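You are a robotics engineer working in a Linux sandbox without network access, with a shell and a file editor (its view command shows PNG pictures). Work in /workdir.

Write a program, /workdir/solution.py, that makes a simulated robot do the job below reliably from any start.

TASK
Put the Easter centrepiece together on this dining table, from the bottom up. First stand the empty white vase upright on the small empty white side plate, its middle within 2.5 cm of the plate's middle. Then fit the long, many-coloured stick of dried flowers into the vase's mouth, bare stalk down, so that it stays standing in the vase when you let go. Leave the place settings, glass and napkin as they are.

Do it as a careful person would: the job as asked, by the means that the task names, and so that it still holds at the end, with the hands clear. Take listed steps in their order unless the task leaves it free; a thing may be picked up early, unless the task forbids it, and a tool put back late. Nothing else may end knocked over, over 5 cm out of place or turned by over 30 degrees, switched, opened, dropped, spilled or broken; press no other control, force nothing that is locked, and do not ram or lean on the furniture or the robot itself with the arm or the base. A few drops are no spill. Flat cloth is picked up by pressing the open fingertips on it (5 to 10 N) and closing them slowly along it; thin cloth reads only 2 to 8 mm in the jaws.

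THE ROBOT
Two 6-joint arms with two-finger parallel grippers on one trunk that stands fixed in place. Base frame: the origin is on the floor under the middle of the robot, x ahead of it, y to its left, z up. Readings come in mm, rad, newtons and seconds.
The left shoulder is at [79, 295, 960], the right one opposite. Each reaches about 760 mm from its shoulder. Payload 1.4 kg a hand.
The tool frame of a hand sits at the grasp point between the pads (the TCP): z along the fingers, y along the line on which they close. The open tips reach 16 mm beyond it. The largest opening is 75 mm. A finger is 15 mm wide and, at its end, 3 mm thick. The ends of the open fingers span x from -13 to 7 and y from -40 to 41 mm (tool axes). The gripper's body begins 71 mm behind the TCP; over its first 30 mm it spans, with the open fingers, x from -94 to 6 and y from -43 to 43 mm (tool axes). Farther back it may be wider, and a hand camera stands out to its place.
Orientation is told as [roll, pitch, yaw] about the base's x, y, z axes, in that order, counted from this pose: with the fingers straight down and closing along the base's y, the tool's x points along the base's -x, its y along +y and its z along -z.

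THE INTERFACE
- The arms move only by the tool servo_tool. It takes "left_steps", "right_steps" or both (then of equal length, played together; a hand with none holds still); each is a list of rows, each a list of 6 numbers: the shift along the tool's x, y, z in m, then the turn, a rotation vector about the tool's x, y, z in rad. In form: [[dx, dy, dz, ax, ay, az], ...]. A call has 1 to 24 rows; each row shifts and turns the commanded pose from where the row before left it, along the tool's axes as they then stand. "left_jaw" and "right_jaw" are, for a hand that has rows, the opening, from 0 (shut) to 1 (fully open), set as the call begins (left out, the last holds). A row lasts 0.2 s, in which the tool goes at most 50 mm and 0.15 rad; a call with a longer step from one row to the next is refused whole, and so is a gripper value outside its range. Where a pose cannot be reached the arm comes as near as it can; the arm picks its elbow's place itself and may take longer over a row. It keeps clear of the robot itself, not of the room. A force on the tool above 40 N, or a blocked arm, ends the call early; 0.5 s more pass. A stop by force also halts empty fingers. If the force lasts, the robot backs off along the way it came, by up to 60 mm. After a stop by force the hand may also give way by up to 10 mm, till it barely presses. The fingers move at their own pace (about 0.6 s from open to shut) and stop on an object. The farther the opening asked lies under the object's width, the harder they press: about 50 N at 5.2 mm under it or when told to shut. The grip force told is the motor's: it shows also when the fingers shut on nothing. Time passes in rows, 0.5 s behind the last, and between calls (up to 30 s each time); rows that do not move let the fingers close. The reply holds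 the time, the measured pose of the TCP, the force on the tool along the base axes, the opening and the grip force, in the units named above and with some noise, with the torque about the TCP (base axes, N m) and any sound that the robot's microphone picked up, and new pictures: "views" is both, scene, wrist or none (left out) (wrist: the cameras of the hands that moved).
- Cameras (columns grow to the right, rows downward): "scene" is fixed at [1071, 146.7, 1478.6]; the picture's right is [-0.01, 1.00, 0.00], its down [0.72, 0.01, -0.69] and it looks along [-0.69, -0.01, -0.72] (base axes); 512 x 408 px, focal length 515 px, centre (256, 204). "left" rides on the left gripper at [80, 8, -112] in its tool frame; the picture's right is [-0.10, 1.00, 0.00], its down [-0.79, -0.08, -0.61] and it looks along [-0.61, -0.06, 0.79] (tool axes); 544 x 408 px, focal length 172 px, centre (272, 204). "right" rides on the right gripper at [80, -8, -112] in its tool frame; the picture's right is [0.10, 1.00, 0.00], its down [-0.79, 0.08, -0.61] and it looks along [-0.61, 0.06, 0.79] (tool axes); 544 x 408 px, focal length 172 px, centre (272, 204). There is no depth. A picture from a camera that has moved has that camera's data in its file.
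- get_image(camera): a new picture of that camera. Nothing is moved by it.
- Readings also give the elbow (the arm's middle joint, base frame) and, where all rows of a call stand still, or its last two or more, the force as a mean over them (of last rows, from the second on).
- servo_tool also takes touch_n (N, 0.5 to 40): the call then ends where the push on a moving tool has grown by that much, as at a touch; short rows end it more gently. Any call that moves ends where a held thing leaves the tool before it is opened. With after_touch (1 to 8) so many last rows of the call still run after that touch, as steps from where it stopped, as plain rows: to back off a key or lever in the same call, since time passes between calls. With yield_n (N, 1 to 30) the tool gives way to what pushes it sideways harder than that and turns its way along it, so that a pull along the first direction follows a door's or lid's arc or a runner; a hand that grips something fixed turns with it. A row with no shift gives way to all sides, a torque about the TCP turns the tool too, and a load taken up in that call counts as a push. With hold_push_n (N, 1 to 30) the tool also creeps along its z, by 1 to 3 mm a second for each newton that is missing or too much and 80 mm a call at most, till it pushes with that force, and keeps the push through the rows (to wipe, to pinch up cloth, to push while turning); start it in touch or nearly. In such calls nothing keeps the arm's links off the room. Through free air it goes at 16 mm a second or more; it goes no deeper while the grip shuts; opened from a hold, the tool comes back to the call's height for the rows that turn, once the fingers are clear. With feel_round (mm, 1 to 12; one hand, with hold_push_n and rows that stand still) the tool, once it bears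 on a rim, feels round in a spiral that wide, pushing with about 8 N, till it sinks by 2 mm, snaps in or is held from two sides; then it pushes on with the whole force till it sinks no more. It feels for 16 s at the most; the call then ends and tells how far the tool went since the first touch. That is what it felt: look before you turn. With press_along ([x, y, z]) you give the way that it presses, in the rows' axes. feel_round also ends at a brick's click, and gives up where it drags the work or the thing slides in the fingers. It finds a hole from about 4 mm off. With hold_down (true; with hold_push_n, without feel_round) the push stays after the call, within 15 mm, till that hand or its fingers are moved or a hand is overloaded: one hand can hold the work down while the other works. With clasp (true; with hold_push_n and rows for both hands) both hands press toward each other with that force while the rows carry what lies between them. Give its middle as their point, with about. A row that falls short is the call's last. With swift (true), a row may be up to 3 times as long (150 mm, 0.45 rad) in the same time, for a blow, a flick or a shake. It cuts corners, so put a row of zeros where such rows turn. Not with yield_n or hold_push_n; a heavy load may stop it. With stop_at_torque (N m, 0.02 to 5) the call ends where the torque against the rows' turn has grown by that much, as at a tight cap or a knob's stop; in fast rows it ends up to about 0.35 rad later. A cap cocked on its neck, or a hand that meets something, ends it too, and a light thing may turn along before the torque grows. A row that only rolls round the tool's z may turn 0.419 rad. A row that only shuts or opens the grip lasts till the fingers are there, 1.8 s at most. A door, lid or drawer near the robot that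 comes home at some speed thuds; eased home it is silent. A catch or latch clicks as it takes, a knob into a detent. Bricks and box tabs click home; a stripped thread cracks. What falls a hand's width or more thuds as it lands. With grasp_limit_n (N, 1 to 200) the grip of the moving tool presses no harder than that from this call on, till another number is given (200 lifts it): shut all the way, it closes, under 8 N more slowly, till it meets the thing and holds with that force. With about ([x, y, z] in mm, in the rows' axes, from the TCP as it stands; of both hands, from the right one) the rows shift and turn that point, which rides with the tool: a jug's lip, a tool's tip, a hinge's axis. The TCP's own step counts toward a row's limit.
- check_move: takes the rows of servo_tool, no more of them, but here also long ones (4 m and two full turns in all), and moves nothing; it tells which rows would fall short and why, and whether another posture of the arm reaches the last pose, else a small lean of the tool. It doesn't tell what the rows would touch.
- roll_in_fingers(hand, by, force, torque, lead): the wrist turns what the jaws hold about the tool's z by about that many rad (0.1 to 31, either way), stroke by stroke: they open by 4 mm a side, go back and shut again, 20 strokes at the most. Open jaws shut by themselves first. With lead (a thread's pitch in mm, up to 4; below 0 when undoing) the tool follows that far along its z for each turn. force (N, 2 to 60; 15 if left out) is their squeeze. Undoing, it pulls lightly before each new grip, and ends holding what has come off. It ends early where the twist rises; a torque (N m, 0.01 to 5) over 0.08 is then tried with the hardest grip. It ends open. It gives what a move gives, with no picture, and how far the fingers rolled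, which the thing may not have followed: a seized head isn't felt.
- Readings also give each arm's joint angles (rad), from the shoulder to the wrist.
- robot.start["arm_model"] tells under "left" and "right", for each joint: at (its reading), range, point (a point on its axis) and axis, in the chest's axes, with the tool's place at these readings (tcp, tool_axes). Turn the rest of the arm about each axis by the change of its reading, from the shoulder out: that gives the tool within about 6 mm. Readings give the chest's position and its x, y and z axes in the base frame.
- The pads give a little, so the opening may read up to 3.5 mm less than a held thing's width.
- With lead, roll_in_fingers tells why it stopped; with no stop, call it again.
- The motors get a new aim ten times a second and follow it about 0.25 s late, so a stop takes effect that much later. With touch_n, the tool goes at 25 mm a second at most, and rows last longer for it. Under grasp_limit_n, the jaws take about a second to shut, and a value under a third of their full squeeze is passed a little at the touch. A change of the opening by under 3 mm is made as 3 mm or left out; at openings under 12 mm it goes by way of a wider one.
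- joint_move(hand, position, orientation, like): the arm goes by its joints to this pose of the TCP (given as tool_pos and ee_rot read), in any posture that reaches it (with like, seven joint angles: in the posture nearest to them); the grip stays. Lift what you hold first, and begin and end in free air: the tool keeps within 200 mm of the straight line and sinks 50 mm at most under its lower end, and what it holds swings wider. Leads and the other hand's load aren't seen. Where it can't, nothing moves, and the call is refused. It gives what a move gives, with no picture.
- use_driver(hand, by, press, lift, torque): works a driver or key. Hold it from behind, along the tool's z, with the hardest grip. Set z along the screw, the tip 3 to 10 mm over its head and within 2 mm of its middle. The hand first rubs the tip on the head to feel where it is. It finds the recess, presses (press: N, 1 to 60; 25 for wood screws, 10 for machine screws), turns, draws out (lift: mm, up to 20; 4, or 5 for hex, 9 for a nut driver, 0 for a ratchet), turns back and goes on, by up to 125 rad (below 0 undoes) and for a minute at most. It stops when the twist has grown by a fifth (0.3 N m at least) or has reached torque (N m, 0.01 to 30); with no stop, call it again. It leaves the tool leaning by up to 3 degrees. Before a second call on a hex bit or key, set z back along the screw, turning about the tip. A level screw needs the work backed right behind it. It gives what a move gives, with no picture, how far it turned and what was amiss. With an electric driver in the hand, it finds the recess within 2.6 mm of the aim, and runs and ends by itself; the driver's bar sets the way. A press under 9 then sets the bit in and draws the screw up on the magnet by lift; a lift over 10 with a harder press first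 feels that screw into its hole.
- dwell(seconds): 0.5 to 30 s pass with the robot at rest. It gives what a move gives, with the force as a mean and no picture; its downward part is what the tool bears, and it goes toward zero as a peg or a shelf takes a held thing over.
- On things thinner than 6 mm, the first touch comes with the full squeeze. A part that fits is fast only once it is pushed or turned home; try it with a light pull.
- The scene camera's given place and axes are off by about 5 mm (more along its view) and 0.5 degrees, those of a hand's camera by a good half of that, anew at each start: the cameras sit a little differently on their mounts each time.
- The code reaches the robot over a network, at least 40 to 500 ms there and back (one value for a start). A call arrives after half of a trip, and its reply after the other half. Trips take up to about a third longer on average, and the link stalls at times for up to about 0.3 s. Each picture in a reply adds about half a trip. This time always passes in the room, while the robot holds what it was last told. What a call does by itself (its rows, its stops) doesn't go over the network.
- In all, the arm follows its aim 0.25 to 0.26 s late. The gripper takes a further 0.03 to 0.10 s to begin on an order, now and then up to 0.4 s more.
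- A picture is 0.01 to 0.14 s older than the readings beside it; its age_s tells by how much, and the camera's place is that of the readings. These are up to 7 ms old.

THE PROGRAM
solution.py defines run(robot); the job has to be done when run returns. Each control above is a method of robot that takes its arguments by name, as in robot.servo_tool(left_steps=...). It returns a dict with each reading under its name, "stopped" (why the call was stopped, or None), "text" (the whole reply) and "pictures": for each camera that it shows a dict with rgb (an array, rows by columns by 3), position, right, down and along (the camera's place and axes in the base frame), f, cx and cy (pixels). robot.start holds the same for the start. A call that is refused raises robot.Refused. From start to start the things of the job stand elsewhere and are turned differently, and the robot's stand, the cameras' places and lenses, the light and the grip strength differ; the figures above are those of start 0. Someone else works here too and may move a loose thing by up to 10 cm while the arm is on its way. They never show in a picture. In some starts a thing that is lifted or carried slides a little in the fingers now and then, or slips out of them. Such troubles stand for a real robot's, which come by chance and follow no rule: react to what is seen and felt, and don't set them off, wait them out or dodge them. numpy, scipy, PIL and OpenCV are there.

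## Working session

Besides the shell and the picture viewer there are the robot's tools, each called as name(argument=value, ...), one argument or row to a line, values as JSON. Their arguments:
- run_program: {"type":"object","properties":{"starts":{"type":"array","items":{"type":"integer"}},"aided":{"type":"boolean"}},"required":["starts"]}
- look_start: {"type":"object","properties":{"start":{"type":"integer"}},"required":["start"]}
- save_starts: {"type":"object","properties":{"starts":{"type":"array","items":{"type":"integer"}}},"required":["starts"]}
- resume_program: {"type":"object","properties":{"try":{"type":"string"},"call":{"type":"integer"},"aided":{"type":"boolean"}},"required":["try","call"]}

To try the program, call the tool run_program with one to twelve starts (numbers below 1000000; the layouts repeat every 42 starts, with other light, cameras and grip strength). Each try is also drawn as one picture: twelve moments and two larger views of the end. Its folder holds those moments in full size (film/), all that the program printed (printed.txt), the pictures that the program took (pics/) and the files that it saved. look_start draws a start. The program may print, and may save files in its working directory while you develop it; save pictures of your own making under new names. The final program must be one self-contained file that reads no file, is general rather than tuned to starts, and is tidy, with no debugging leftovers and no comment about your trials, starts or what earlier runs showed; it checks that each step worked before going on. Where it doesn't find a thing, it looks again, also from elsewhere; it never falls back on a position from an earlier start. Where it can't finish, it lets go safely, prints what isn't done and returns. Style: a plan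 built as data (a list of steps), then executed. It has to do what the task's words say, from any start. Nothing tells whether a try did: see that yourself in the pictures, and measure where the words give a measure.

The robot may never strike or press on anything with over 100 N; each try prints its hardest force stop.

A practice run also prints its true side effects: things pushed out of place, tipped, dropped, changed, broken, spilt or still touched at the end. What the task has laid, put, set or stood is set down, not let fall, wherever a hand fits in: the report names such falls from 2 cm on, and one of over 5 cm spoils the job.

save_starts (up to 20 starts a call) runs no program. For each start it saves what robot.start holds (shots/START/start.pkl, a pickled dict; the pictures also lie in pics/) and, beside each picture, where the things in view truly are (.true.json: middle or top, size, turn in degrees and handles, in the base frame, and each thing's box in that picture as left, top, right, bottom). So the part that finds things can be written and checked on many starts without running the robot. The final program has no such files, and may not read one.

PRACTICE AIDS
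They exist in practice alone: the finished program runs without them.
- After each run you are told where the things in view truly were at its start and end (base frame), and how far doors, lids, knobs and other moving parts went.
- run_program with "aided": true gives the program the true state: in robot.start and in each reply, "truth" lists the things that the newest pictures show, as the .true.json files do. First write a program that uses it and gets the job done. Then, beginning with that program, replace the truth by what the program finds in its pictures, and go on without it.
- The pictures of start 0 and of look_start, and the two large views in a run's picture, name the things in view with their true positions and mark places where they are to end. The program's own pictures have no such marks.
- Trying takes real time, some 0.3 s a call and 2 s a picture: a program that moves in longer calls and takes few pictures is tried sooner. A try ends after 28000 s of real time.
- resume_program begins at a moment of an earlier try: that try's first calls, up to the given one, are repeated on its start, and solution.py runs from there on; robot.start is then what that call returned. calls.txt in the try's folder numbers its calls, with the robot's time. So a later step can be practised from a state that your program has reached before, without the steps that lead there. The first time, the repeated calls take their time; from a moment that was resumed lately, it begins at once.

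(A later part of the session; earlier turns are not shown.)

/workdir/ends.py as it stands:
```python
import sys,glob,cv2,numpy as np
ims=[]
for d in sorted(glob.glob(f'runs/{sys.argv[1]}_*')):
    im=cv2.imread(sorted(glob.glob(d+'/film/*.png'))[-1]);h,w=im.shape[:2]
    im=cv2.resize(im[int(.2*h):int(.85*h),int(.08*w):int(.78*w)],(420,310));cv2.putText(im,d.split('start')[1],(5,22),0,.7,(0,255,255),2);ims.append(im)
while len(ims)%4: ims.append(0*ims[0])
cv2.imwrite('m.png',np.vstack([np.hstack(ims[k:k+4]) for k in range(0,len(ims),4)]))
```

View /workdir/runs/137_start260/film.png

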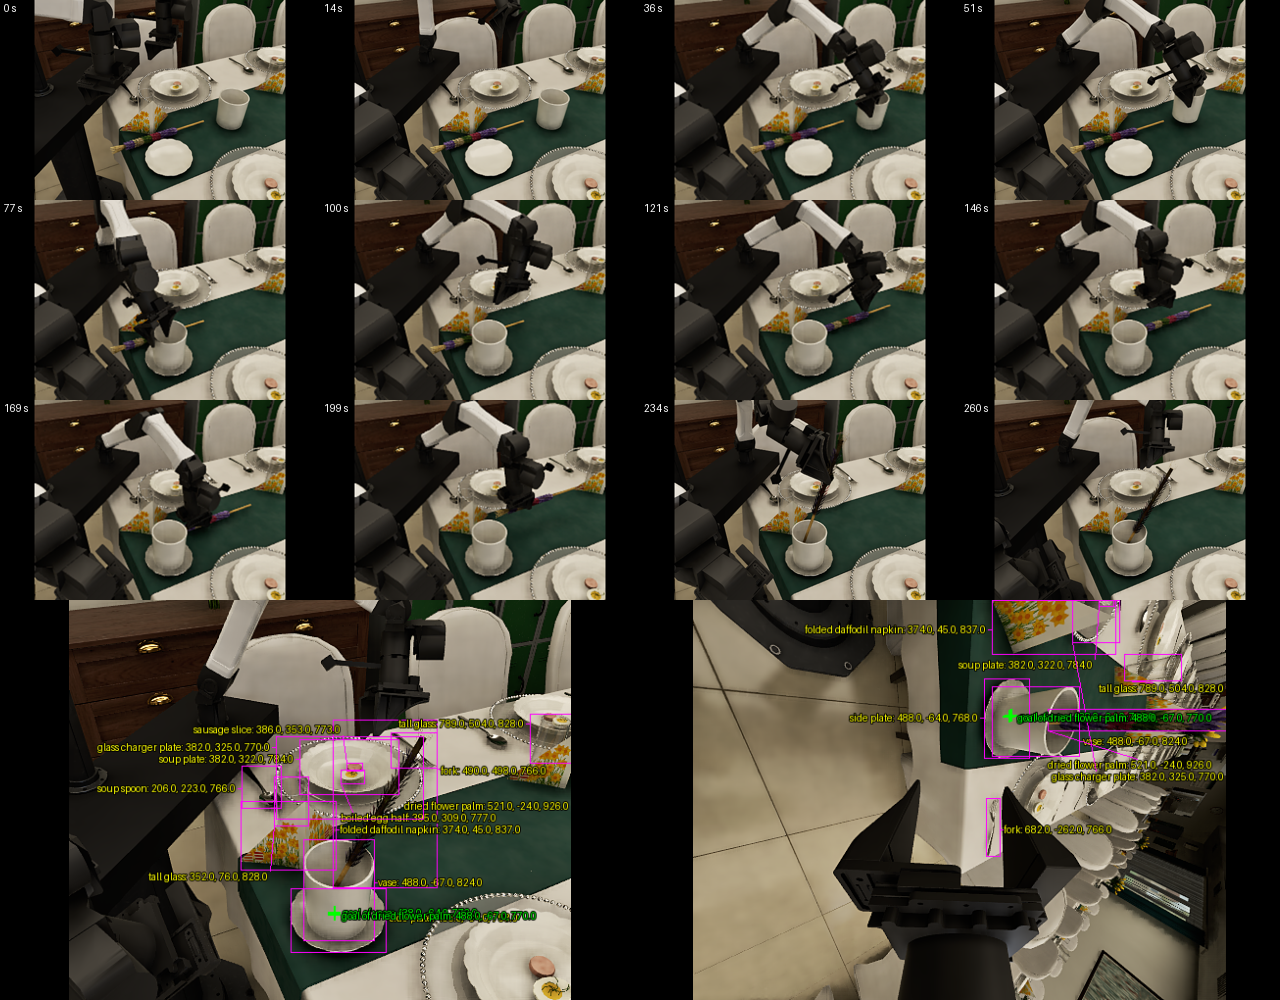

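run_program(
  starts=[264,265,266,267,268,269,270,271,272,273,274,275],
)

```text
start 264: the program ran to its end; ended at 328 s after 143 calls; force stops 0; side effects: none; picture: runs/138_start264/film.png
truly, at the start (base frame, mm): vase middle [687.0, 223.0, 820.0], turned -157.0 degrees; side plate middle [488.0, -64.0, 768.0], turned 135.0 degrees; dried flower palm middle [429.0, 12.0, 775.0], turned -135.0 degrees; folded daffodil napkin middle [374.0, 45.0, 837.0], turned -133.0 degrees; tall glass middle [352.0, 76.0, 828.0], turned 135.0 degrees; sausage slice middle [386.0, 353.0, 773.0], turned 135.0 degrees; soup plate middle [382.0, 322.0, 784.0], turned 126.0 degrees; glass charger plate middle [382.0, 325.0, 770.0], turned -154.0 degrees; boiled egg half middle [395.0, 309.0, 777.0], turned 39.0 degrees; fork middle [490.0, 498.0, 766.0], turned -48.0 degrees; soup spoon middle [206.0, 223.0, 766.0], turned -42.0 degrees
truly, at the end (base frame, mm): vase middle [490.0, -65.0, 824.0], turned -166.0 degrees; side plate middle [488.0, -64.0, 768.0], turned 135.0 degrees; dried flower palm middle [521.0, -20.0, 925.0], turned 57.0 degrees; vase top [490.0, -65.0, 770.0], turned -166.0 degrees; boiled egg half middle [395.0, 309.0, 777.0], turned 39.0 degrees; soup plate middle [382.0, 322.0, 784.0], turned 126.0 degrees; glass charger plate middle [382.0, 325.0, 770.0], turned -154.0 degrees; sausage slice middle [386.0, 353.0, 773.0], turned 135.0 degrees; tall glass middle [352.0, 76.0, 828.0], turned 135.0 degrees; folded daffodil napkin middle [374.0, 45.0, 837.0], turned -133.0 degrees; soup spoon middle [206.0, 223.0, 766.0], turned -42.0 degrees; fork middle [490.0, 498.0, 766.0], turned -48.0 degrees; fork middle [682.0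, -262.0, 766.0], turned 137.0 degrees; tall glass middle [789.0, 504.0, 828.0], turned 135.0 degrees
Setback: the vase is no longer where it was

start 265: the program ran to its end; ended at 265 s after 121 calls; force stops 0; side effects: none; picture: runs/138_start265/film.png
truly, at the start (base frame, mm): vase middle [668.0, 177.0, 820.0], turned 42.0 degrees; side plate middle [488.0, -64.0, 768.0], turned 135.0 degrees; dried flower palm middle [429.0, 12.0, 775.0], turned -135.0 degrees; tall glass middle [352.0, 76.0, 828.0], turned 135.0 degrees; soup spoon middle [206.0, 223.0, 766.0], turned -42.0 degrees; folded daffodil napkin middle [374.0, 45.0, 837.0], turned -133.0 degrees; boiled egg half middle [395.0, 309.0, 777.0], turned 39.0 degrees; soup plate middle [382.0, 322.0, 784.0], turned 126.0 degrees; glass charger plate middle [382.0, 325.0, 770.0], turned -154.0 degrees; sausage slice middle [386.0, 353.0, 773.0], turned 135.0 degrees; fork middle [490.0, 498.0, 766.0], turned -48.0 degrees
truly, at the end (base frame, mm): vase middle [488.0, -67.0, 824.0], turned 17.0 degrees; side plate middle [488.0, -64.0, 768.0], turned 135.0 degrees; dried flower palm middle [523.0, -27.0, 928.0], turned 47.0 degrees; vase top [488.0, -67.0, 770.0], turned 17.0 degrees; boiled egg half middle [395.0, 309.0, 777.0], turned 39.0 degrees; soup plate middle [382.0, 322.0, 784.0], turned 126.0 degrees; glass charger plate middle [382.0, 325.0, 770.0], turned -154.0 degrees; sausage slice middle [386.0, 353.0, 773.0], turned 135.0 degrees; tall glass middle [352.0, 76.0, 828.0], turned 135.0 degrees; folded daffodil napkin middle [374.0, 45.0, 837.0], turned -133.0 degrees; soup spoon middle [206.0, 223.0, 766.0], turned -42.0 degrees; fork middle [490.0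, 498.0, 766.0], turned -48.0 degrees; fork middle [682.0, -262.0, 766.0], turned 137.0 degrees; tall glass middle [789.0, 504.0, 828.0], turned 135.0 degrees

start 266: the program ran to its end; ended at 326 s after 156 calls; force stops 0; side effects: none; picture: runs/138_start266/film.png
truly, at the start (base frame, mm): vase middle [680.0, 192.0, 820.0], turned -39.0 degrees; side plate middle [488.0, -64.0, 768.0], turned 135.0 degrees; dried flower palm middle [429.0, 12.0, 775.0], turned -135.0 degrees; boiled egg half middle [395.0, 309.0, 777.0], turned 39.0 degrees; soup plate middle [382.0, 322.0, 784.0], turned 126.0 degrees; tall glass middle [352.0, 76.0, 828.0], turned 135.0 degrees; soup spoon middle [206.0, 223.0, 766.0], turned -42.0 degrees; glass charger plate middle [382.0, 325.0, 770.0], turned -154.0 degrees; sausage slice middle [386.0, 353.0, 773.0], turned 135.0 degrees; folded daffodil napkin middle [374.0, 45.0, 837.0], turned -133.0 degrees; fork middle [490.0, 498.0, 766.0], turned -48.0 degrees
truly, at the end (base frame, mm): vase middle [489.0, -68.0, 824.0], turned -64.0 degrees; side plate middle [488.0, -64.0, 768.0], turned 135.0 degrees; dried flower palm middle [534.0, -38.0, 926.0], turned 31.0 degrees; vase top [489.0, -68.0, 770.0], turned -64.0 degrees; boiled egg half middle [395.0, 309.0, 777.0], turned 39.0 degrees; soup plate middle [382.0, 322.0, 784.0], turned 126.0 degrees; glass charger plate middle [382.0, 325.0, 770.0], turned -154.0 degrees; sausage slice middle [386.0, 353.0, 773.0], turned 135.0 degrees; tall glass middle [352.0, 76.0, 828.0], turned 135.0 degrees; folded daffodil napkin middle [374.0, 45.0, 837.0], turned -133.0 degrees; soup spoon middle [206.0, 223.0, 766.0], turned -42.0 degrees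; fork middle [490.0, 498.0, 766.0], turned -48.0 degrees; fork middle [682.0, -262.0, 766.0], turned 137.0 degrees
Setback: the vase is no longer where it was

start 267: the program ran to its end; ended at 295 s after 139 calls; force stops 0; side effects: none; picture: runs/138_start267/film.png
truly, at the start (base frame, mm): vase middle [647.0, 196.0, 820.0], turned 40.0 degrees; side plate middle [488.0, -64.0, 768.0], turned 135.0 degrees; dried flower palm middle [429.0, 12.0, 775.0], turned -135.0 degrees; folded daffodil napkin middle [374.0, 45.0, 837.0], turned -133.0 degrees; tall glass middle [352.0, 76.0, 828.0], turned 135.0 degrees; soup spoon middle [206.0, 223.0, 766.0], turned -42.0 degrees; boiled egg half middle [395.0, 309.0, 777.0], turned 39.0 degrees; soup plate middle [382.0, 322.0, 784.0], turned 126.0 degrees; glass charger plate middle [382.0, 325.0, 770.0], turned -154.0 degrees; sausage slice middle [386.0, 353.0, 773.0], turned 135.0 degrees
truly, at the end (base frame, mm): vase middle [488.0, -65.0, 824.0], turned 21.0 degrees; side plate middle [488.0, -64.0, 768.0], turned 135.0 degrees; dried flower palm middle [520.0, -22.0, 928.0], turned 46.0 degrees; vase top [488.0, -65.0, 770.0], turned 21.0 degrees; boiled egg half middle [395.0, 309.0, 777.0], turned 39.0 degrees; soup plate middle [382.0, 322.0, 784.0], turned 126.0 degrees; glass charger plate middle [382.0, 325.0, 770.0], turned -154.0 degrees; sausage slice middle [386.0, 353.0, 773.0], turned 135.0 degrees; tall glass middle [352.0, 76.0, 828.0], turned 135.0 degrees; folded daffodil napkin middle [374.0, 45.0, 837.0], turned -133.0 degrees; fork middle [490.0, 498.0, 766.0], turned -48.0 degrees; soup spoon middle [206.0, 223.0, 766.0], turned -42.0 degrees;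 fork middle [682.0, -262.0, 766.0], turned 137.0 degrees; tall glass middle [789.0, 504.0, 828.0], turned 135.0 degrees; folded daffodil napkin middle [817.0, 485.0, 837.0], turned -140.0 degrees

start 268: the program ran to its end; ended at 302 s after 126 calls; force stops 0; side effects: none; picture: runs/138_start268/film.png
truly, at the start (base frame, mm): vase middle [695.0, 237.0, 820.0], turned 151.0 degrees; side plate middle [488.0, -64.0, 768.0], turned 135.0 degrees; dried flower palm middle [429.0, 12.0, 775.0], turned -135.0 degrees; folded daffodil napkin middle [374.0, 45.0, 837.0], turned -133.0 degrees; tall glass middle [352.0, 76.0, 828.0], turned 135.0 degrees; soup spoon middle [206.0, 223.0, 766.0], turned -42.0 degrees; boiled egg half middle [395.0, 309.0, 777.0], turned 39.0 degrees; soup plate middle [382.0, 322.0, 784.0], turned 126.0 degrees; glass charger plate middle [382.0, 325.0, 770.0], turned -154.0 degrees; sausage slice middle [386.0, 353.0, 773.0], turned 135.0 degrees; fork middle [682.0, -262.0, 766.0], turned 137.0 degrees
truly, at the end (base frame, mm): vase middle [488.0, -67.0, 824.0], turned 147.0 degrees; side plate middle [488.0, -64.0, 768.0], turned 135.0 degrees; dried flower palm middle [519.0, -22.0, 926.0], turned 57.0 degrees; vase top [488.0, -67.0, 770.0], turned 147.0 degrees; boiled egg half middle [395.0, 309.0, 777.0], turned 39.0 degrees; soup plate middle [382.0, 322.0, 784.0], turned 126.0 degrees; glass charger plate middle [382.0, 325.0, 770.0], turned -154.0 degrees; sausage slice middle [386.0, 353.0, 773.0], turned 135.0 degrees; tall glass middle [352.0, 76.0, 828.0], turned 135.0 degrees; folded daffodil napkin middle [374.0, 45.0, 837.0], turned -133.0 degrees; fork middle [490.0, 498.0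, 766.0], turned -48.0 degrees; soup spoon middle [206.0, 223.0, 766.0], turned -42.0 degrees; fork middle [682.0, -262.0, 766.0], turned 137.0 degrees; tall glass middle [789.0, 504.0, 828.0], turned 135.0 degrees; folded daffodil napkin middle [817.0, 485.0, 837.0], turned -140.0 degrees
Setback: the vase is no longer where it was

start 269: the program ran to its end; ended at 300 s after 152 calls; force stops 0; side effects: none; picture: runs/138_start269/film.png
truly, at the start (base frame, mm): vase middle [633.0, 170.0, 820.0], turned 56.0 degrees; side plate middle [488.0, -64.0, 768.0], turned 135.0 degrees; dried flower palm middle [429.0, 12.0, 775.0], turned -135.0 degrees; tall glass middle [352.0, 76.0, 828.0], turned 135.0 degrees; boiled egg half middle [395.0, 309.0, 777.0], turned 39.0 degrees; soup plate middle [382.0, 322.0, 784.0], turned 126.0 degrees; soup spoon middle [206.0, 223.0, 766.0], turned -42.0 degrees; glass charger plate middle [382.0, 325.0, 770.0], turned -154.0 degrees; folded daffodil napkin middle [374.0, 45.0, 837.0], turned -133.0 degrees; sausage slice middle [386.0, 353.0, 773.0], turned 135.0 degrees; fork middle [490.0, 498.0, 766.0], turned -48.0 degrees
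truly, at the end (base frame, mm): vase middle [490.0, -66.0, 824.0], turned 57.0 degrees; side plate middle [488.0, -64.0, 768.0], turned 135.0 degrees; dried flower palm middle [535.0, -43.0, 928.0], turned 29.0 degrees; vase top [490.0, -66.0, 770.0], turned 57.0 degrees; boiled egg half middle [395.0, 309.0, 777.0], turned 39.0 degrees; soup plate middle [382.0, 322.0, 784.0], turned 126.0 degrees; glass charger plate middle [382.0, 325.0, 770.0], turned -154.0 degrees; sausage slice middle [386.0, 353.0, 773.0], turned 135.0 degrees; tall glass middle [352.0, 76.0, 828.0], turned 135.0 degrees; folded daffodil napkin middle [374.0, 45.0, 837.0], turned -133.0 degrees; fork middle [490.0, 498.0, 766.0], turned -48.0 degrees; fork middle [682.0, -262.0, 766.0], turned 137.0 degrees; soup spoon middle [206.0, 223.0, 766.0], turned -42.0 degrees; tall glass middle [789.0, 504.0, 828.0], turned 135.0 degrees; folded daffodil napkin middle [817.0, 485.0, 837.0], turned -140.0 degrees; sausage slice middle [794.0, -57.0, 773.0], turned 135.0 degrees
Setback: the vase is no longer where it was

start 270: the program ran to its end; ended at 259 s after 115 calls; force stops 0; side effects: none; picture: runs/138_start270/film.png
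truly, at the start (base frame, mm): vase middle [626.0, 211.0, 820.0], turned -49.0 degrees; side plate middle [453.0, -28.0, 768.0], turned 135.0 degrees; dried flower palm middle [394.0, 47.0, 775.0], turned -135.0 degrees; folded daffodil napkin middle [338.0, 80.0, 837.0], turned -133.0 degrees; tall glass middle [317.0, 111.0, 828.0], turned 135.0 degrees; boiled egg half middle [360.0, 344.0, 777.0], turned 39.0 degrees; soup plate middle [346.0, 357.0, 784.0], turned 126.0 degrees; soup spoon middle [171.0, 258.0, 766.0], turned -42.0 degrees; glass charger plate middle [346.0, 361.0, 770.0], turned -154.0 degrees; sausage slice middle [351.0, 388.0, 773.0], turned 135.0 degrees; fork middle [455.0, 534.0, 766.0], turned -48.0 degrees
truly, at the end (base frame, mm): vase middle [453.0, -32.0, 824.0], turned -72.0 degrees; side plate middle [453.0, -28.0, 768.0], turned 135.0 degrees; dried flower palm middle [497.0, -6.0, 928.0], turned 30.0 degrees; vase top [453.0, -32.0, 770.0], turned -72.0 degrees; boiled egg half middle [360.0, 344.0, 777.0], turned 39.0 degrees; soup plate middle [346.0, 357.0, 784.0], turned 126.0 degrees; glass charger plate middle [346.0, 361.0, 770.0], turned -154.0 degrees; sausage slice middle [351.0, 388.0, 773.0], turned 135.0 degrees; tall glass middle [317.0, 111.0, 828.0], turned 135.0 degrees; folded daffodil napkin middle [338.0, 80.0, 837.0], turned -133.0 degrees; fork middle [647.0, -226.0, 766.0], turned 137.0 degrees; fork middle [455.0, 534.0, 766.0], turned -48.0 degrees; soup spoon middle [171.0, 258.0, 766.0], turned -42.0 degrees; tall glass middle [753.0, 540.0, 828.0], turned 135.0 degrees; folded daffodil napkin middle [782.0, 520.0, 837.0], turned -140.0 degrees; sausage slice middle [759.0, -22.0, 773.0], turned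 135.0 degrees

start 271: the program ran to its end; ended at 317 s after 123 calls; force stops 0; side effects: none; picture: runs/138_start271/film.png
truly, at the start (base frame, mm): vase middle [641.0, 248.0, 820.0], turned -123.0 degrees; side plate middle [488.0, 7.0, 768.0], turned 135.0 degrees; dried flower palm middle [429.0, 82.0, 775.0], turned -135.0 degrees; tall glass middle [352.0, 146.0, 828.0], turned 135.0 degrees; soup spoon middle [206.0, 294.0, 766.0], turned -42.0 degrees; folded daffodil napkin middle [374.0, 115.0, 837.0], turned -133.0 degrees; boiled egg half middle [395.0, 380.0, 777.0], turned 39.0 degrees; soup plate middle [382.0, 393.0, 784.0], turned 126.0 degrees; glass charger plate middle [382.0, 396.0, 770.0], turned -154.0 degrees; sausage slice middle [386.0, 424.0, 773.0], turned 135.0 degrees; fork middle [490.0, 569.0, 766.0], turned -48.0 degrees
truly, at the end (base frame, mm): vase middle [489.0, 3.0, 824.0], turned -150.0 degrees; side plate middle [488.0, 7.0, 768.0], turned 135.0 degrees; dried flower palm middle [513.0, 46.0, 930.0], turned 61.0 degrees; vase top [489.0, 3.0, 770.0], turned -150.0 degrees; boiled egg half middle [395.0, 380.0, 777.0], turned 39.0 degrees; soup plate middle [382.0, 393.0, 784.0], turned 126.0 degrees; glass charger plate middle [382.0, 396.0, 770.0], turned -154.0 degrees; sausage slice middle [386.0, 424.0, 773.0], turned 135.0 degrees; tall glass middle [352.0, 146.0, 828.0], turned 135.0 degrees; soup spoon middle [206.0, 294.0, 766.0], turned -42.0 degrees; folded daffodil napkin middle [374.0, 115.0, 837.0], turned -133.0 degrees; fork middle [490.0, 569.0, 766.0], turned -48.0 degrees; fork middle [682.0, -191.0, 766.0], turned 137.0 degrees
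Setback: the vase is no longer where it was

start 272: the program ran to its end; ended at 306 s after 125 calls; force stops 0; side effects: none; picture: runs/138_start272/film.png
truly, at the start (base frame, mm): vase middle [668.0, 204.0, 820.0], turned 147.0 degrees; side plate middle [488.0, -64.0, 768.0], turned 135.0 degrees; dried flower palm middle [429.0, 12.0, 775.0], turned -135.0 degrees; soup plate middle [382.0, 322.0, 784.0], turned 126.0 degrees; boiled egg half middle [395.0, 309.0, 777.0], turned 39.0 degrees; folded daffodil napkin middle [374.0, 45.0, 837.0], turned -133.0 degrees; soup spoon middle [206.0, 223.0, 766.0], turned -42.0 degrees; tall glass middle [352.0, 76.0, 828.0], turned 135.0 degrees; glass charger plate middle [382.0, 325.0, 770.0], turned -154.0 degrees; sausage slice middle [386.0, 353.0, 773.0], turned 135.0 degrees; fork middle [490.0, 498.0, 766.0], turned -48.0 degrees
truly, at the end (base frame, mm): vase middle [489.0, -64.0, 824.0], turned 131.0 degrees; side plate middle [488.0, -64.0, 768.0], turned 135.0 degrees; dried flower palm middle [531.0, -30.0, 926.0], turned 41.0 degrees; vase top [489.0, -64.0, 770.0], turned 131.0 degrees; boiled egg half middle [395.0, 309.0, 777.0], turned 39.0 degrees; soup plate middle [382.0, 322.0, 784.0], turned 126.0 degrees; glass charger plate middle [382.0, 325.0, 770.0], turned -154.0 degrees; sausage slice middle [386.0, 353.0, 773.0], turned 135.0 degrees; tall glass middle [352.0, 76.0, 828.0], turned 135.0 degrees; folded daffodil napkin middle [374.0, 45.0, 837.0], turned -133.0 degrees; soup spoon middle [206.0, 223.0, 766.0], turned -42.0 degrees; fork middle [490.0, 498.0, 766.0], turned -48.0 degrees; fork middle [682.0, -262.0, 766.0], turned 137.0 degrees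; tall glass middle [789.0, 504.0, 828.0], turned 135.0 degrees

start 273: the program ran to its end; ended at 297 s after 126 calls; force stops 0; side effects: none; picture: runs/138_start273/film.png
truly, at the start (base frame, mm): vase middle [646.0, 177.0, 820.0], turned 34.0 degrees; side plate middle [488.0, -64.0, 768.0], turned 135.0 degrees; dried flower palm middle [429.0, 12.0, 775.0], turned -135.0 degrees; tall glass middle [352.0, 76.0, 828.0], turned 135.0 degrees; boiled egg half middle [395.0, 309.0, 777.0], turned 39.0 degrees; soup plate middle [382.0, 322.0, 784.0], turned 126.0 degrees; folded daffodil napkin middle [374.0, 45.0, 837.0], turned -133.0 degrees; soup spoon middle [206.0, 223.0, 766.0], turned -42.0 degrees; glass charger plate middle [382.0, 325.0, 770.0], turned -154.0 degrees; sausage slice middle [386.0, 353.0, 773.0], turned 135.0 degrees; fork middle [490.0, 498.0, 766.0], turned -48.0 degrees; fork middle [682.0, -262.0, 766.0], turned 137.0 degrees
truly, at the end (base frame, mm): vase middle [491.0, -65.0, 824.0], turned 27.0 degrees; side plate middle [488.0, -64.0, 768.0], turned 135.0 degrees; dried flower palm middle [528.0, -26.0, 928.0], turned 41.0 degrees; vase top [491.0, -65.0, 770.0], turned 27.0 degrees; boiled egg half middle [395.0, 309.0, 777.0], turned 39.0 degrees; soup plate middle [382.0, 322.0, 784.0], turned 126.0 degrees; glass charger plate middle [382.0, 325.0, 770.0], turned -154.0 degrees; sausage slice middle [386.0, 353.0, 773.0], turned 135.0 degrees; tall glass middle [352.0, 76.0, 828.0], turned 135.0 degrees; folded daffodil napkin middle [374.0, 45.0, 837.0], turned -133.0 degrees; fork middle [490.0, 498.0, 766.0], turned -48.0 degrees; soup spoon middle [206.0, 223.0, 766.0], turned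 -42.0 degrees; fork middle [682.0, -262.0, 766.0], turned 137.0 degrees; tall glass middle [789.0, 504.0, 828.0], turned 135.0 degrees; folded daffodil napkin middle [817.0, 485.0, 837.0], turned -140.0 degrees
Setback: the vase is no longer where it was

start 274: the program ran to its end; ended at 262 s after 126 calls; force stops 0; side effects: none; picture: runs/138_start274/film.png
truly, at the start (base frame, mm): vase middle [598.0, 199.0, 820.0], turned 140.0 degrees; side plate middle [453.0, -28.0, 768.0], turned 135.0 degrees; dried flower palm middle [394.0, 47.0, 775.0], turned -135.0 degrees; tall glass middle [317.0, 111.0, 828.0], turned 135.0 degrees; folded daffodil napkin middle [338.0, 80.0, 837.0], turned -133.0 degrees; boiled egg half middle [360.0, 344.0, 777.0], turned 39.0 degrees; soup plate middle [346.0, 357.0, 784.0], turned 126.0 degrees; soup spoon middle [171.0, 258.0, 766.0], turned -42.0 degrees; glass charger plate middle [346.0, 361.0, 770.0], turned -154.0 degrees; sausage slice middle [351.0, 388.0, 773.0], turned 135.0 degrees; fork middle [455.0, 534.0, 766.0], turned -48.0 degrees; fork middle [647.0, -226.0, 766.0], turned 137.0 degrees
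truly, at the end (base frame, mm): vase middle [453.0, -31.0, 824.0], turned 123.0 degrees; side plate middle [453.0, -29.0, 768.0], turned 135.0 degrees; dried flower palm middle [500.0, -6.0, 926.0], turned 30.0 degrees; boiled egg half middle [360.0, 344.0, 777.0], turned 39.0 degrees; soup plate middle [346.0, 357.0, 784.0], turned 126.0 degrees; glass charger plate middle [346.0, 361.0, 770.0], turned -154.0 degrees; sausage slice middle [351.0, 388.0, 773.0], turned 135.0 degrees; tall glass middle [317.0, 111.0, 828.0], turned 135.0 degrees; folded daffodil napkin middle [338.0, 80.0, 837.0], turned -133.0 degrees; fork middle [455.0, 534.0, 766.0], turned -48.0 degrees; fork middle [647.0, -226.0, 766.0], turned 137.0 degrees; soup spoon middle [171.0, 258.0, 766.0], turned -42.0 degrees; tall glass middle [753.0, 540.0, 828.0], turned 135.0 degrees; folded daffodil napkin middle [782.0, 520.0, 837.0], turned -140.0 degrees; sausage slice middle [759.0, -22.0, 773.0], turned 135.0 degrees

start 275: the program ran to its end; ended at 258 s after 115 calls; force stops 0; side effects: none; picture: runs/138_start275/film.png
truly, at the start (base frame, mm): vase middle [584.0, 202.0, 820.0], turned 45.0 degrees; side plate middle [453.0, -28.0, 768.0], turned 135.0 degrees; dried flower palm middle [394.0, 47.0, 775.0], turned -135.0 degrees; tall glass middle [317.0, 111.0, 828.0], turned 135.0 degrees; folded daffodil napkin middle [338.0, 80.0, 837.0], turned -133.0 degrees; boiled egg half middle [360.0, 344.0, 777.0], turned 39.0 degrees; soup plate middle [346.0, 357.0, 784.0], turned 126.0 degrees; soup spoon middle [171.0, 258.0, 766.0], turned -42.0 degrees; glass charger plate middle [346.0, 361.0, 770.0], turned -154.0 degrees; sausage slice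 middle [351.0, 388.0, 773.0], turned 135.0 degrees; fork middle [455.0, 534.0, 766.0], turned -48.0 degrees; fork middle [647.0, -226.0, 766.0], turned 137.0 degrees
truly, at the end (base frame, mm): vase middle [456.0, -28.0, 824.0], turned 24.0 degrees; side plate middle [453.0, -28.0, 768.0], turned 135.0 degrees; dried flower palm middle [490.0, 13.0, 928.0], turned 47.0 degrees; vase top [456.0, -28.0, 770.0], turned 24.0 degrees; boiled egg half middle [360.0, 344.0, 777.0], turned 39.0 degrees; soup plate middle [346.0, 357.0, 784.0], turned 126.0 degrees; glass charger plate middle [346.0, 361.0, 770.0], turned -154.0 degrees; sausage slice middle [351.0, 388.0, 773.0], turned 135.0 degrees; tall glass middle [317.0, 111.0, 828.0], turned 135.0 degrees; folded daffodil napkin middle [338.0, 80.0, 837.0], turned -133.0 degrees; fork middle [455.0, 534.0, 766.0], turned -48.0 degrees; soup spoon middle [171.0, 258.0, 766.0], turned -42.0 degrees; fork middle [647.0, -226.0, 766.0], turned 137.0 degrees; tall glass middle [753.0, 540.0, 828.0], turned 135.0 degrees
```

```bash
cd /workdir; python3 ends.py 138
```

```text
(no output)
```

View /workdir/m.png

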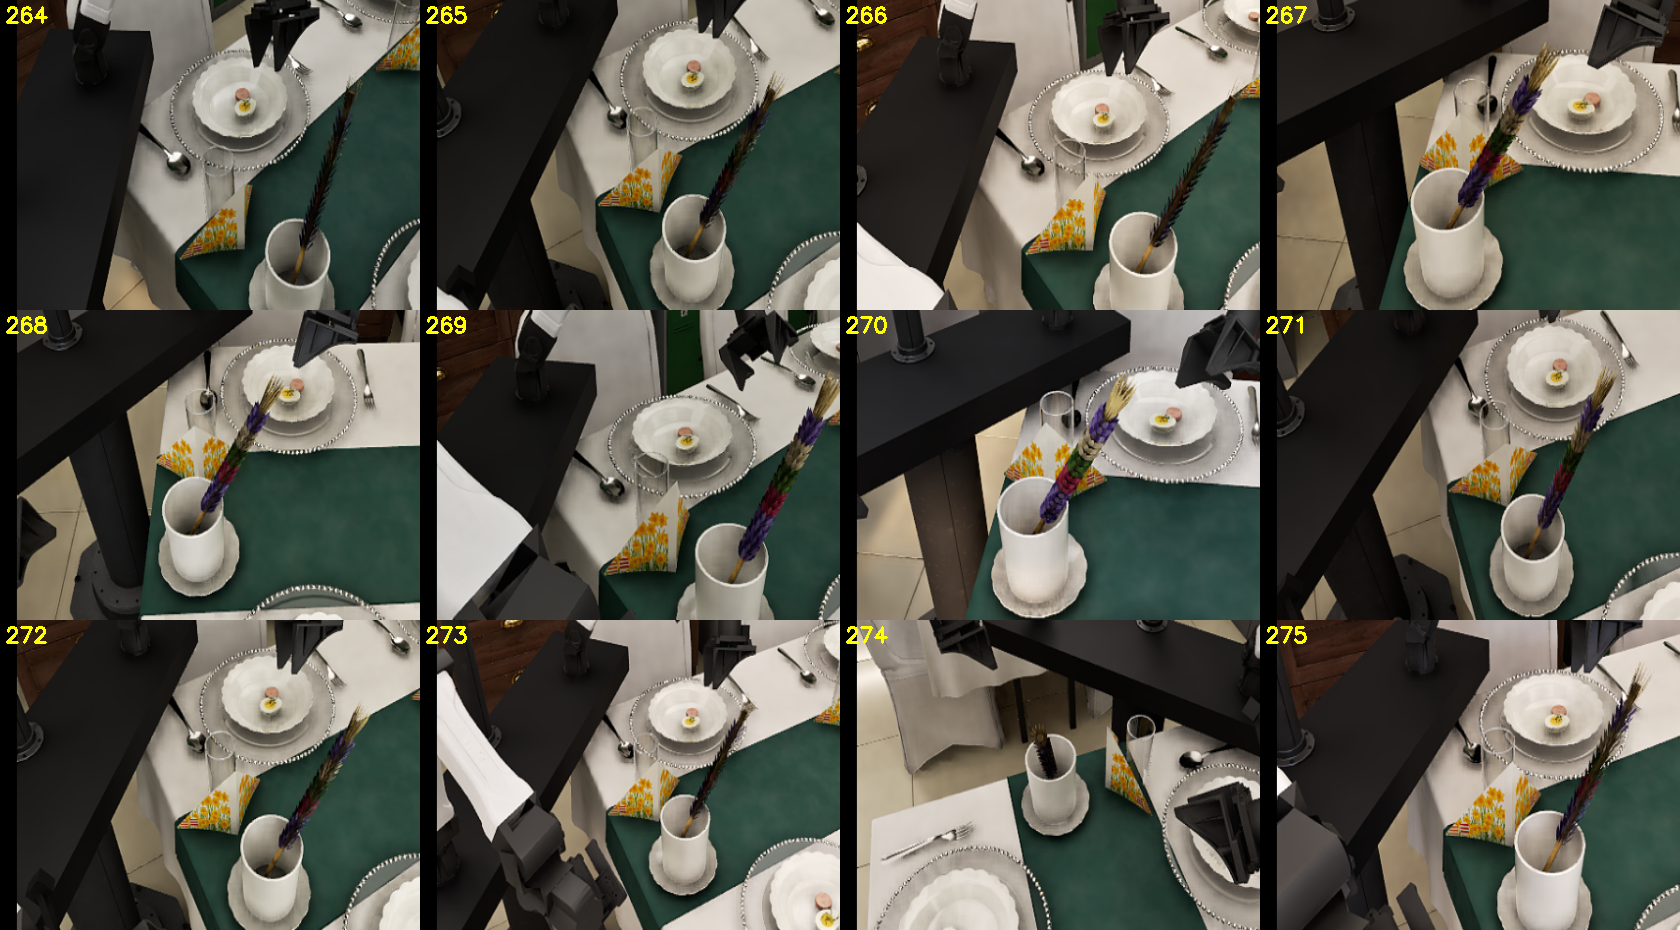

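run_program(
  starts=[276,277,278,279,280,281],
)

```text
start 276: the program ran to its end; ended at 290 s after 125 calls; force stops 0; side effects: none; picture: runs/139_start276/film.png
truly, at the start (base frame, mm): vase middle [646.0, 250.0, 820.0], turned -52.0 degrees; side plate middle [453.0, -28.0, 768.0], turned 135.0 degrees; dried flower palm middle [394.0, 47.0, 775.0], turned -135.0 degrees; folded daffodil napkin middle [338.0, 80.0, 837.0], turned -133.0 degrees; tall glass middle [317.0, 111.0, 828.0], turned 135.0 degrees; boiled egg half middle [360.0, 344.0, 777.0], turned 39.0 degrees; soup plate middle [346.0, 357.0, 784.0], turned 126.0 degrees; glass charger plate middle [346.0, 361.0, 770.0], turned -154.0 degrees; soup spoon middle [171.0, 258.0, 766.0], turned -42.0 degrees; sausage slice middle [351.0, 388.0, 773.0], turned 135.0 degrees; fork middle [455.0, 534.0, 766.0], turned -48.0 degrees; fork middle [647.0, -226.0, 766.0], turned 137.0 degrees
truly, at the end (base frame, mm): vase middle [454.0, -30.0, 824.0], turned -74.0 degrees; side plate middle [453.0, -29.0, 768.0], turned 135.0 degrees; dried flower palm middle [482.0, 14.0, 926.0], turned 58.0 degrees; vase top [454.0, -30.0, 770.0], turned -74.0 degrees; boiled egg half middle [360.0, 344.0, 777.0], turned 39.0 degrees; soup plate middle [346.0, 357.0, 784.0], turned 126.0 degrees; glass charger plate middle [346.0, 361.0, 770.0], turned -154.0 degrees; sausage slice middle [351.0, 388.0, 773.0], turned 135.0 degrees; tall glass middle [317.0, 111.0, 828.0], turned 135.0 degrees; folded daffodil napkin middle [338.0, 80.0, 837.0], turned -133.0 degrees; fork middle [455.0, 534.0, 766.0], turned -48.0 degrees; soup spoon middle [171.0, 258.0, 766.0], turned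 -42.0 degrees; fork middle [647.0, -226.0, 766.0], turned 137.0 degrees; tall glass middle [753.0, 540.0, 828.0], turned 135.0 degrees; folded daffodil napkin middle [782.0, 520.0, 837.0], turned -140.0 degrees
Setback: the vase is no longer where it was

start 277: the program ran to its end; ended at 258 s after 123 calls; force stops 0; side effects: none; picture: runs/139_start277/film.png
truly, at the start (base frame, mm): vase middle [635.0, 163.0, 820.0], turned -38.0 degrees; side plate middle [488.0, -64.0, 768.0], turned 135.0 degrees; dried flower palm middle [429.0, 12.0, 775.0], turned -135.0 degrees; tall glass middle [352.0, 76.0, 828.0], turned 135.0 degrees; folded daffodil napkin middle [374.0, 45.0, 837.0], turned -133.0 degrees; soup spoon middle [206.0, 223.0, 766.0], turned -42.0 degrees; boiled egg half middle [395.0, 309.0, 777.0], turned 39.0 degrees; soup plate middle [382.0, 322.0, 784.0], turned 126.0 degrees; glass charger plate middle [382.0, 325.0, 770.0], turned -154.0 degrees; sausage slice middle [386.0, 353.0, 773.0], turned 135.0 degrees; fork middle [682.0, -262.0, 766.0], turned 137.0 degrees
truly, at the end (base frame, mm): vase middle [488.0, -67.0, 824.0], turned -48.0 degrees; side plate middle [488.0, -64.0, 768.0], turned 135.0 degrees; dried flower palm middle [524.0, -26.0, 926.0], turned 47.0 degrees; vase top [488.0, -67.0, 770.0], turned -48.0 degrees; boiled egg half middle [395.0, 309.0, 777.0], turned 39.0 degrees; soup plate middle [382.0, 322.0, 784.0], turned 126.0 degrees; glass charger plate middle [382.0, 325.0, 770.0], turned -154.0 degrees; sausage slice middle [386.0, 353.0, 773.0], turned 135.0 degrees; tall glass middle [352.0, 76.0, 828.0], turned 135.0 degrees; folded daffodil napkin middle [374.0,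 45.0, 837.0], turned -133.0 degrees; fork middle [490.0, 498.0, 766.0], turned -48.0 degrees; soup spoon middle [206.0, 223.0, 766.0], turned -42.0 degrees; fork middle [682.0, -262.0, 766.0], turned 137.0 degrees; tall glass middle [789.0, 504.0, 828.0], turned 135.0 degrees; folded daffodil napkin middle [817.0, 485.0, 837.0], turned -140.0 degrees

start 278: the program ran to its end; ended at 264 s after 123 calls; force stops 0; side effects: none; picture: runs/139_start278/film.png
truly, at the start (base frame, mm): vase middle [709.0, 291.0, 820.0], turned 138.0 degrees; side plate middle [488.0, 7.0, 768.0], turned 135.0 degrees; dried flower palm middle [429.0, 82.0, 775.0], turned -135.0 degrees; tall glass middle [352.0, 146.0, 828.0], turned 135.0 degrees; boiled egg half middle [395.0, 380.0, 777.0], turned 39.0 degrees; soup plate middle [382.0, 393.0, 784.0], turned 126.0 degrees; folded daffodil napkin middle [374.0, 115.0, 837.0], turned -133.0 degrees; soup spoon middle [206.0, 294.0, 766.0], turned -42.0 degrees; glass charger plate middle [382.0, 396.0, 770.0], turned -154.0 degrees; sausage slice middle [386.0, 424.0, 773.0], turned 135.0 degrees; fork middle [490.0, 569.0, 766.0], turned -48.0 degrees
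truly, at the end (base frame, mm): vase middle [491.0, 6.0, 824.0], turned 111.0 degrees; side plate middle [488.0, 7.0, 768.0], turned 135.0 degrees; dried flower palm middle [535.0, 34.0, 928.0], turned 37.0 degrees; vase top [491.0, 6.0, 770.0], turned 111.0 degrees; boiled egg half middle [395.0, 380.0, 777.0], turned 39.0 degrees; soup plate middle [382.0, 393.0, 784.0], turned 126.0 degrees; glass charger plate middle [382.0, 396.0, 770.0], turned -154.0 degrees; sausage slice middle [386.0, 424.0, 773.0], turned 135.0 degrees; tall glass middle [352.0, 146.0, 828.0], turned 135.0 degrees; soup spoon middle [206.0, 294.0, 766.0], turned -42.0 degrees; folded daffodil napkin middle [374.0, 115.0, 837.0], turned -133.0 degrees; fork middle [490.0, 569.0, 766.0], turned -48.0 degrees; fork middle [682.0, -191.0, 766.0], turned 137.0 degrees

start 279: the program ran to its end; ended at 281 s after 122 calls; force stops 0; side effects: none; picture: runs/139_start279/film.png
truly, at the start (base frame, mm): vase middle [631.0, 179.0, 820.0], turned 146.0 degrees; side plate middle [488.0, -64.0, 768.0], turned 135.0 degrees; dried flower palm middle [429.0, 12.0, 775.0], turned -135.0 degrees; tall glass middle [352.0, 76.0, 828.0], turned 135.0 degrees; boiled egg half middle [395.0, 309.0, 777.0], turned 39.0 degrees; soup plate middle [382.0, 322.0, 784.0], turned 126.0 degrees; folded daffodil napkin middle [374.0, 45.0, 837.0], turned -133.0 degrees; soup spoon middle [206.0, 223.0, 766.0], turned -42.0 degrees; glass charger plate middle [382.0, 325.0, 770.0], turned -154.0 degrees; sausage slice middle [386.0, 353.0, 773.0], turned 135.0 degrees; fork middle [490.0, 498.0, 766.0], turned -48.0 degrees; fork middle [682.0, -262.0, 766.0], turned 137.0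 degrees
truly, at the end (base frame, mm): vase middle [489.0, -67.0, 824.0], turned 116.0 degrees; side plate middle [488.0, -64.0, 768.0], turned 135.0 degrees; dried flower palm middle [525.0, -28.0, 928.0], turned 45.0 degrees; vase top [489.0, -67.0, 770.0], turned 116.0 degrees; boiled egg half middle [395.0, 309.0, 777.0], turned 39.0 degrees; soup plate middle [382.0, 322.0, 784.0], turned 126.0 degrees; glass charger plate middle [382.0, 325.0, 770.0], turned -154.0 degrees; sausage slice middle [386.0, 353.0, 773.0], turned 135.0 degrees; tall glass middle [352.0, 76.0, 828.0], turned 135.0 degrees; folded daffodil napkin middle [374.0, 45.0, 837.0], turned -133.0 degrees; soup spoon middle [206.0, 223.0, 766.0], turned -42.0 degrees; fork middle [490.0, 498.0, 766.0], turned -48.0 degrees; fork middle [682.0, -262.0, 766.0], turned 137.0 degrees; tall glass middle [789.0, 504.0, 828.0], turned 135.0 degrees; folded daffodil napkin middle [817.0, 485.0, 837.0], turned -140.0 degrees
Setback: the vase is no longer where it was

start 280: the program ran to its end; ended at 320 s after 136 calls; force stops 0; side effects: none; picture: runs/139_start280/film.png
truly, at the start (base frame, mm): vase middle [612.0, 217.0, 820.0], turned -34.0 degrees; side plate middle [453.0, -28.0, 768.0], turned 135.0 degrees; dried flower palm middle [394.0, 47.0, 775.0], turned -135.0 degrees; folded daffodil napkin middle [338.0, 80.0, 837.0], turned -133.0 degrees; tall glass middle [317.0, 111.0, 828.0], turned 135.0 degrees; boiled egg half middle [360.0, 344.0, 777.0], turned 39.0 degrees; soup plate middle [346.0, 357.0, 784.0], turned 126.0 degrees; soup spoon middle [171.0, 258.0, 766.0], turned -42.0 degrees; glass charger plate middle [346.0, 361.0, 770.0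], turned -154.0 degrees; sausage slice middle [351.0, 388.0, 773.0], turned 135.0 degrees; fork middle [455.0, 534.0, 766.0], turned -48.0 degrees
truly, at the end (base frame, mm): vase middle [451.0, -29.0, 824.0], turned -58.0 degrees; side plate middle [452.0, -29.0, 768.0], turned 135.0 degrees; dried flower palm middle [496.0, -3.0, 927.0], turned 31.0 degrees; vase top [451.0, -29.0, 770.0], turned -58.0 degrees; boiled egg half middle [360.0, 344.0, 777.0], turned 39.0 degrees; soup plate middle [346.0, 357.0, 784.0], turned 126.0 degrees; glass charger plate middle [346.0, 361.0, 770.0], turned -154.0 degrees; sausage slice middle [351.0, 388.0, 773.0], turned 135.0 degrees; tall glass middle [317.0, 111.0, 828.0], turned 135.0 degrees; folded daffodil napkin middle [338.0, 80.0, 837.0], turned -133.0 degrees; fork middle [455.0, 534.0, 766.0], turned -48.0 degrees; soup spoon middle [171.0, 258.0, 766.0], turned -42.0 degrees; fork middle [647.0, -226.0, 766.0], turned 137.0 degrees; tall glass middle [753.0, 540.0, 828.0], turned 135.0 degrees; folded daffodil napkin middle [782.0, 520.0, 837.0], turned -140.0 degrees

start 281: the program ran to its end; ended at 249 s after 119 calls; force stops 0; side effects: none; picture: runs/139_start281/film.png
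truly, at the start (base frame, mm): vase middle [622.0, 233.0, 820.0], turned 45.0 degrees; side plate middle [453.0, -28.0, 768.0], turned 135.0 degrees; dried flower palm middle [394.0, 47.0, 775.0], turned -135.0 degrees; folded daffodil napkin middle [338.0, 80.0, 837.0], turned -133.0 degrees; tall glass middle [317.0, 111.0, 828.0], turned 135.0 degrees; boiled egg half middle [360.0, 344.0, 777.0], turned 39.0 degrees; soup plate middle [346.0, 357.0, 784.0], turned 126.0 degrees; soup spoon middle [171.0, 258.0, 766.0], turned -42.0 degrees; glass charger plate middle [346.0, 361.0, 770.0], turned -154.0 degrees; sausage slice middle [351.0, 388.0, 773.0], turned 135.0 degrees; fork middle [455.0, 534.0, 766.0], turned -48.0 degrees; fork middle [647.0, -226.0, 766.0], turned 137.0 degrees
truly, at the end (base frame, mm): vase middle [456.0, -29.0, 824.0], turned 21.0 degrees; side plate middle [453.0, -28.0, 768.0], turned 135.0 degrees; dried flower palm middle [505.0, -9.0, 926.0], turned 23.0 degrees; vase top [456.0, -29.0, 770.0], turned 21.0 degrees; boiled egg half middle [360.0, 344.0, 777.0], turned 39.0 degrees; soup plate middle [346.0, 357.0, 784.0], turned 126.0 degrees; glass charger plate middle [346.0, 361.0, 770.0], turned -154.0 degrees; tall glass middle [317.0, 111.0, 828.0], turned 135.0 degrees; sausage slice middle [351.0, 388.0, 773.0], turned 135.0 degrees; folded daffodil napkin middle [338.0, 80.0, 837.0], turned -133.0 degrees; fork middle [647.0, -226.0, 766.0], turned 137.0 degrees; fork middle [455.0, 534.0, 766.0], turned -48.0 degrees; soup spoon middle [171.0, 258.0, 766.0], turned -42.0 degrees; tall glass middle [753.0, 540.0, 828.0], turned 135.0 degrees; folded daffodil napkin middle [782.0, 520.0, 837.0], turned -140.0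 degrees; sausage slice middle [759.0, -22.0, 773.0], turned 135.0 degrees
```

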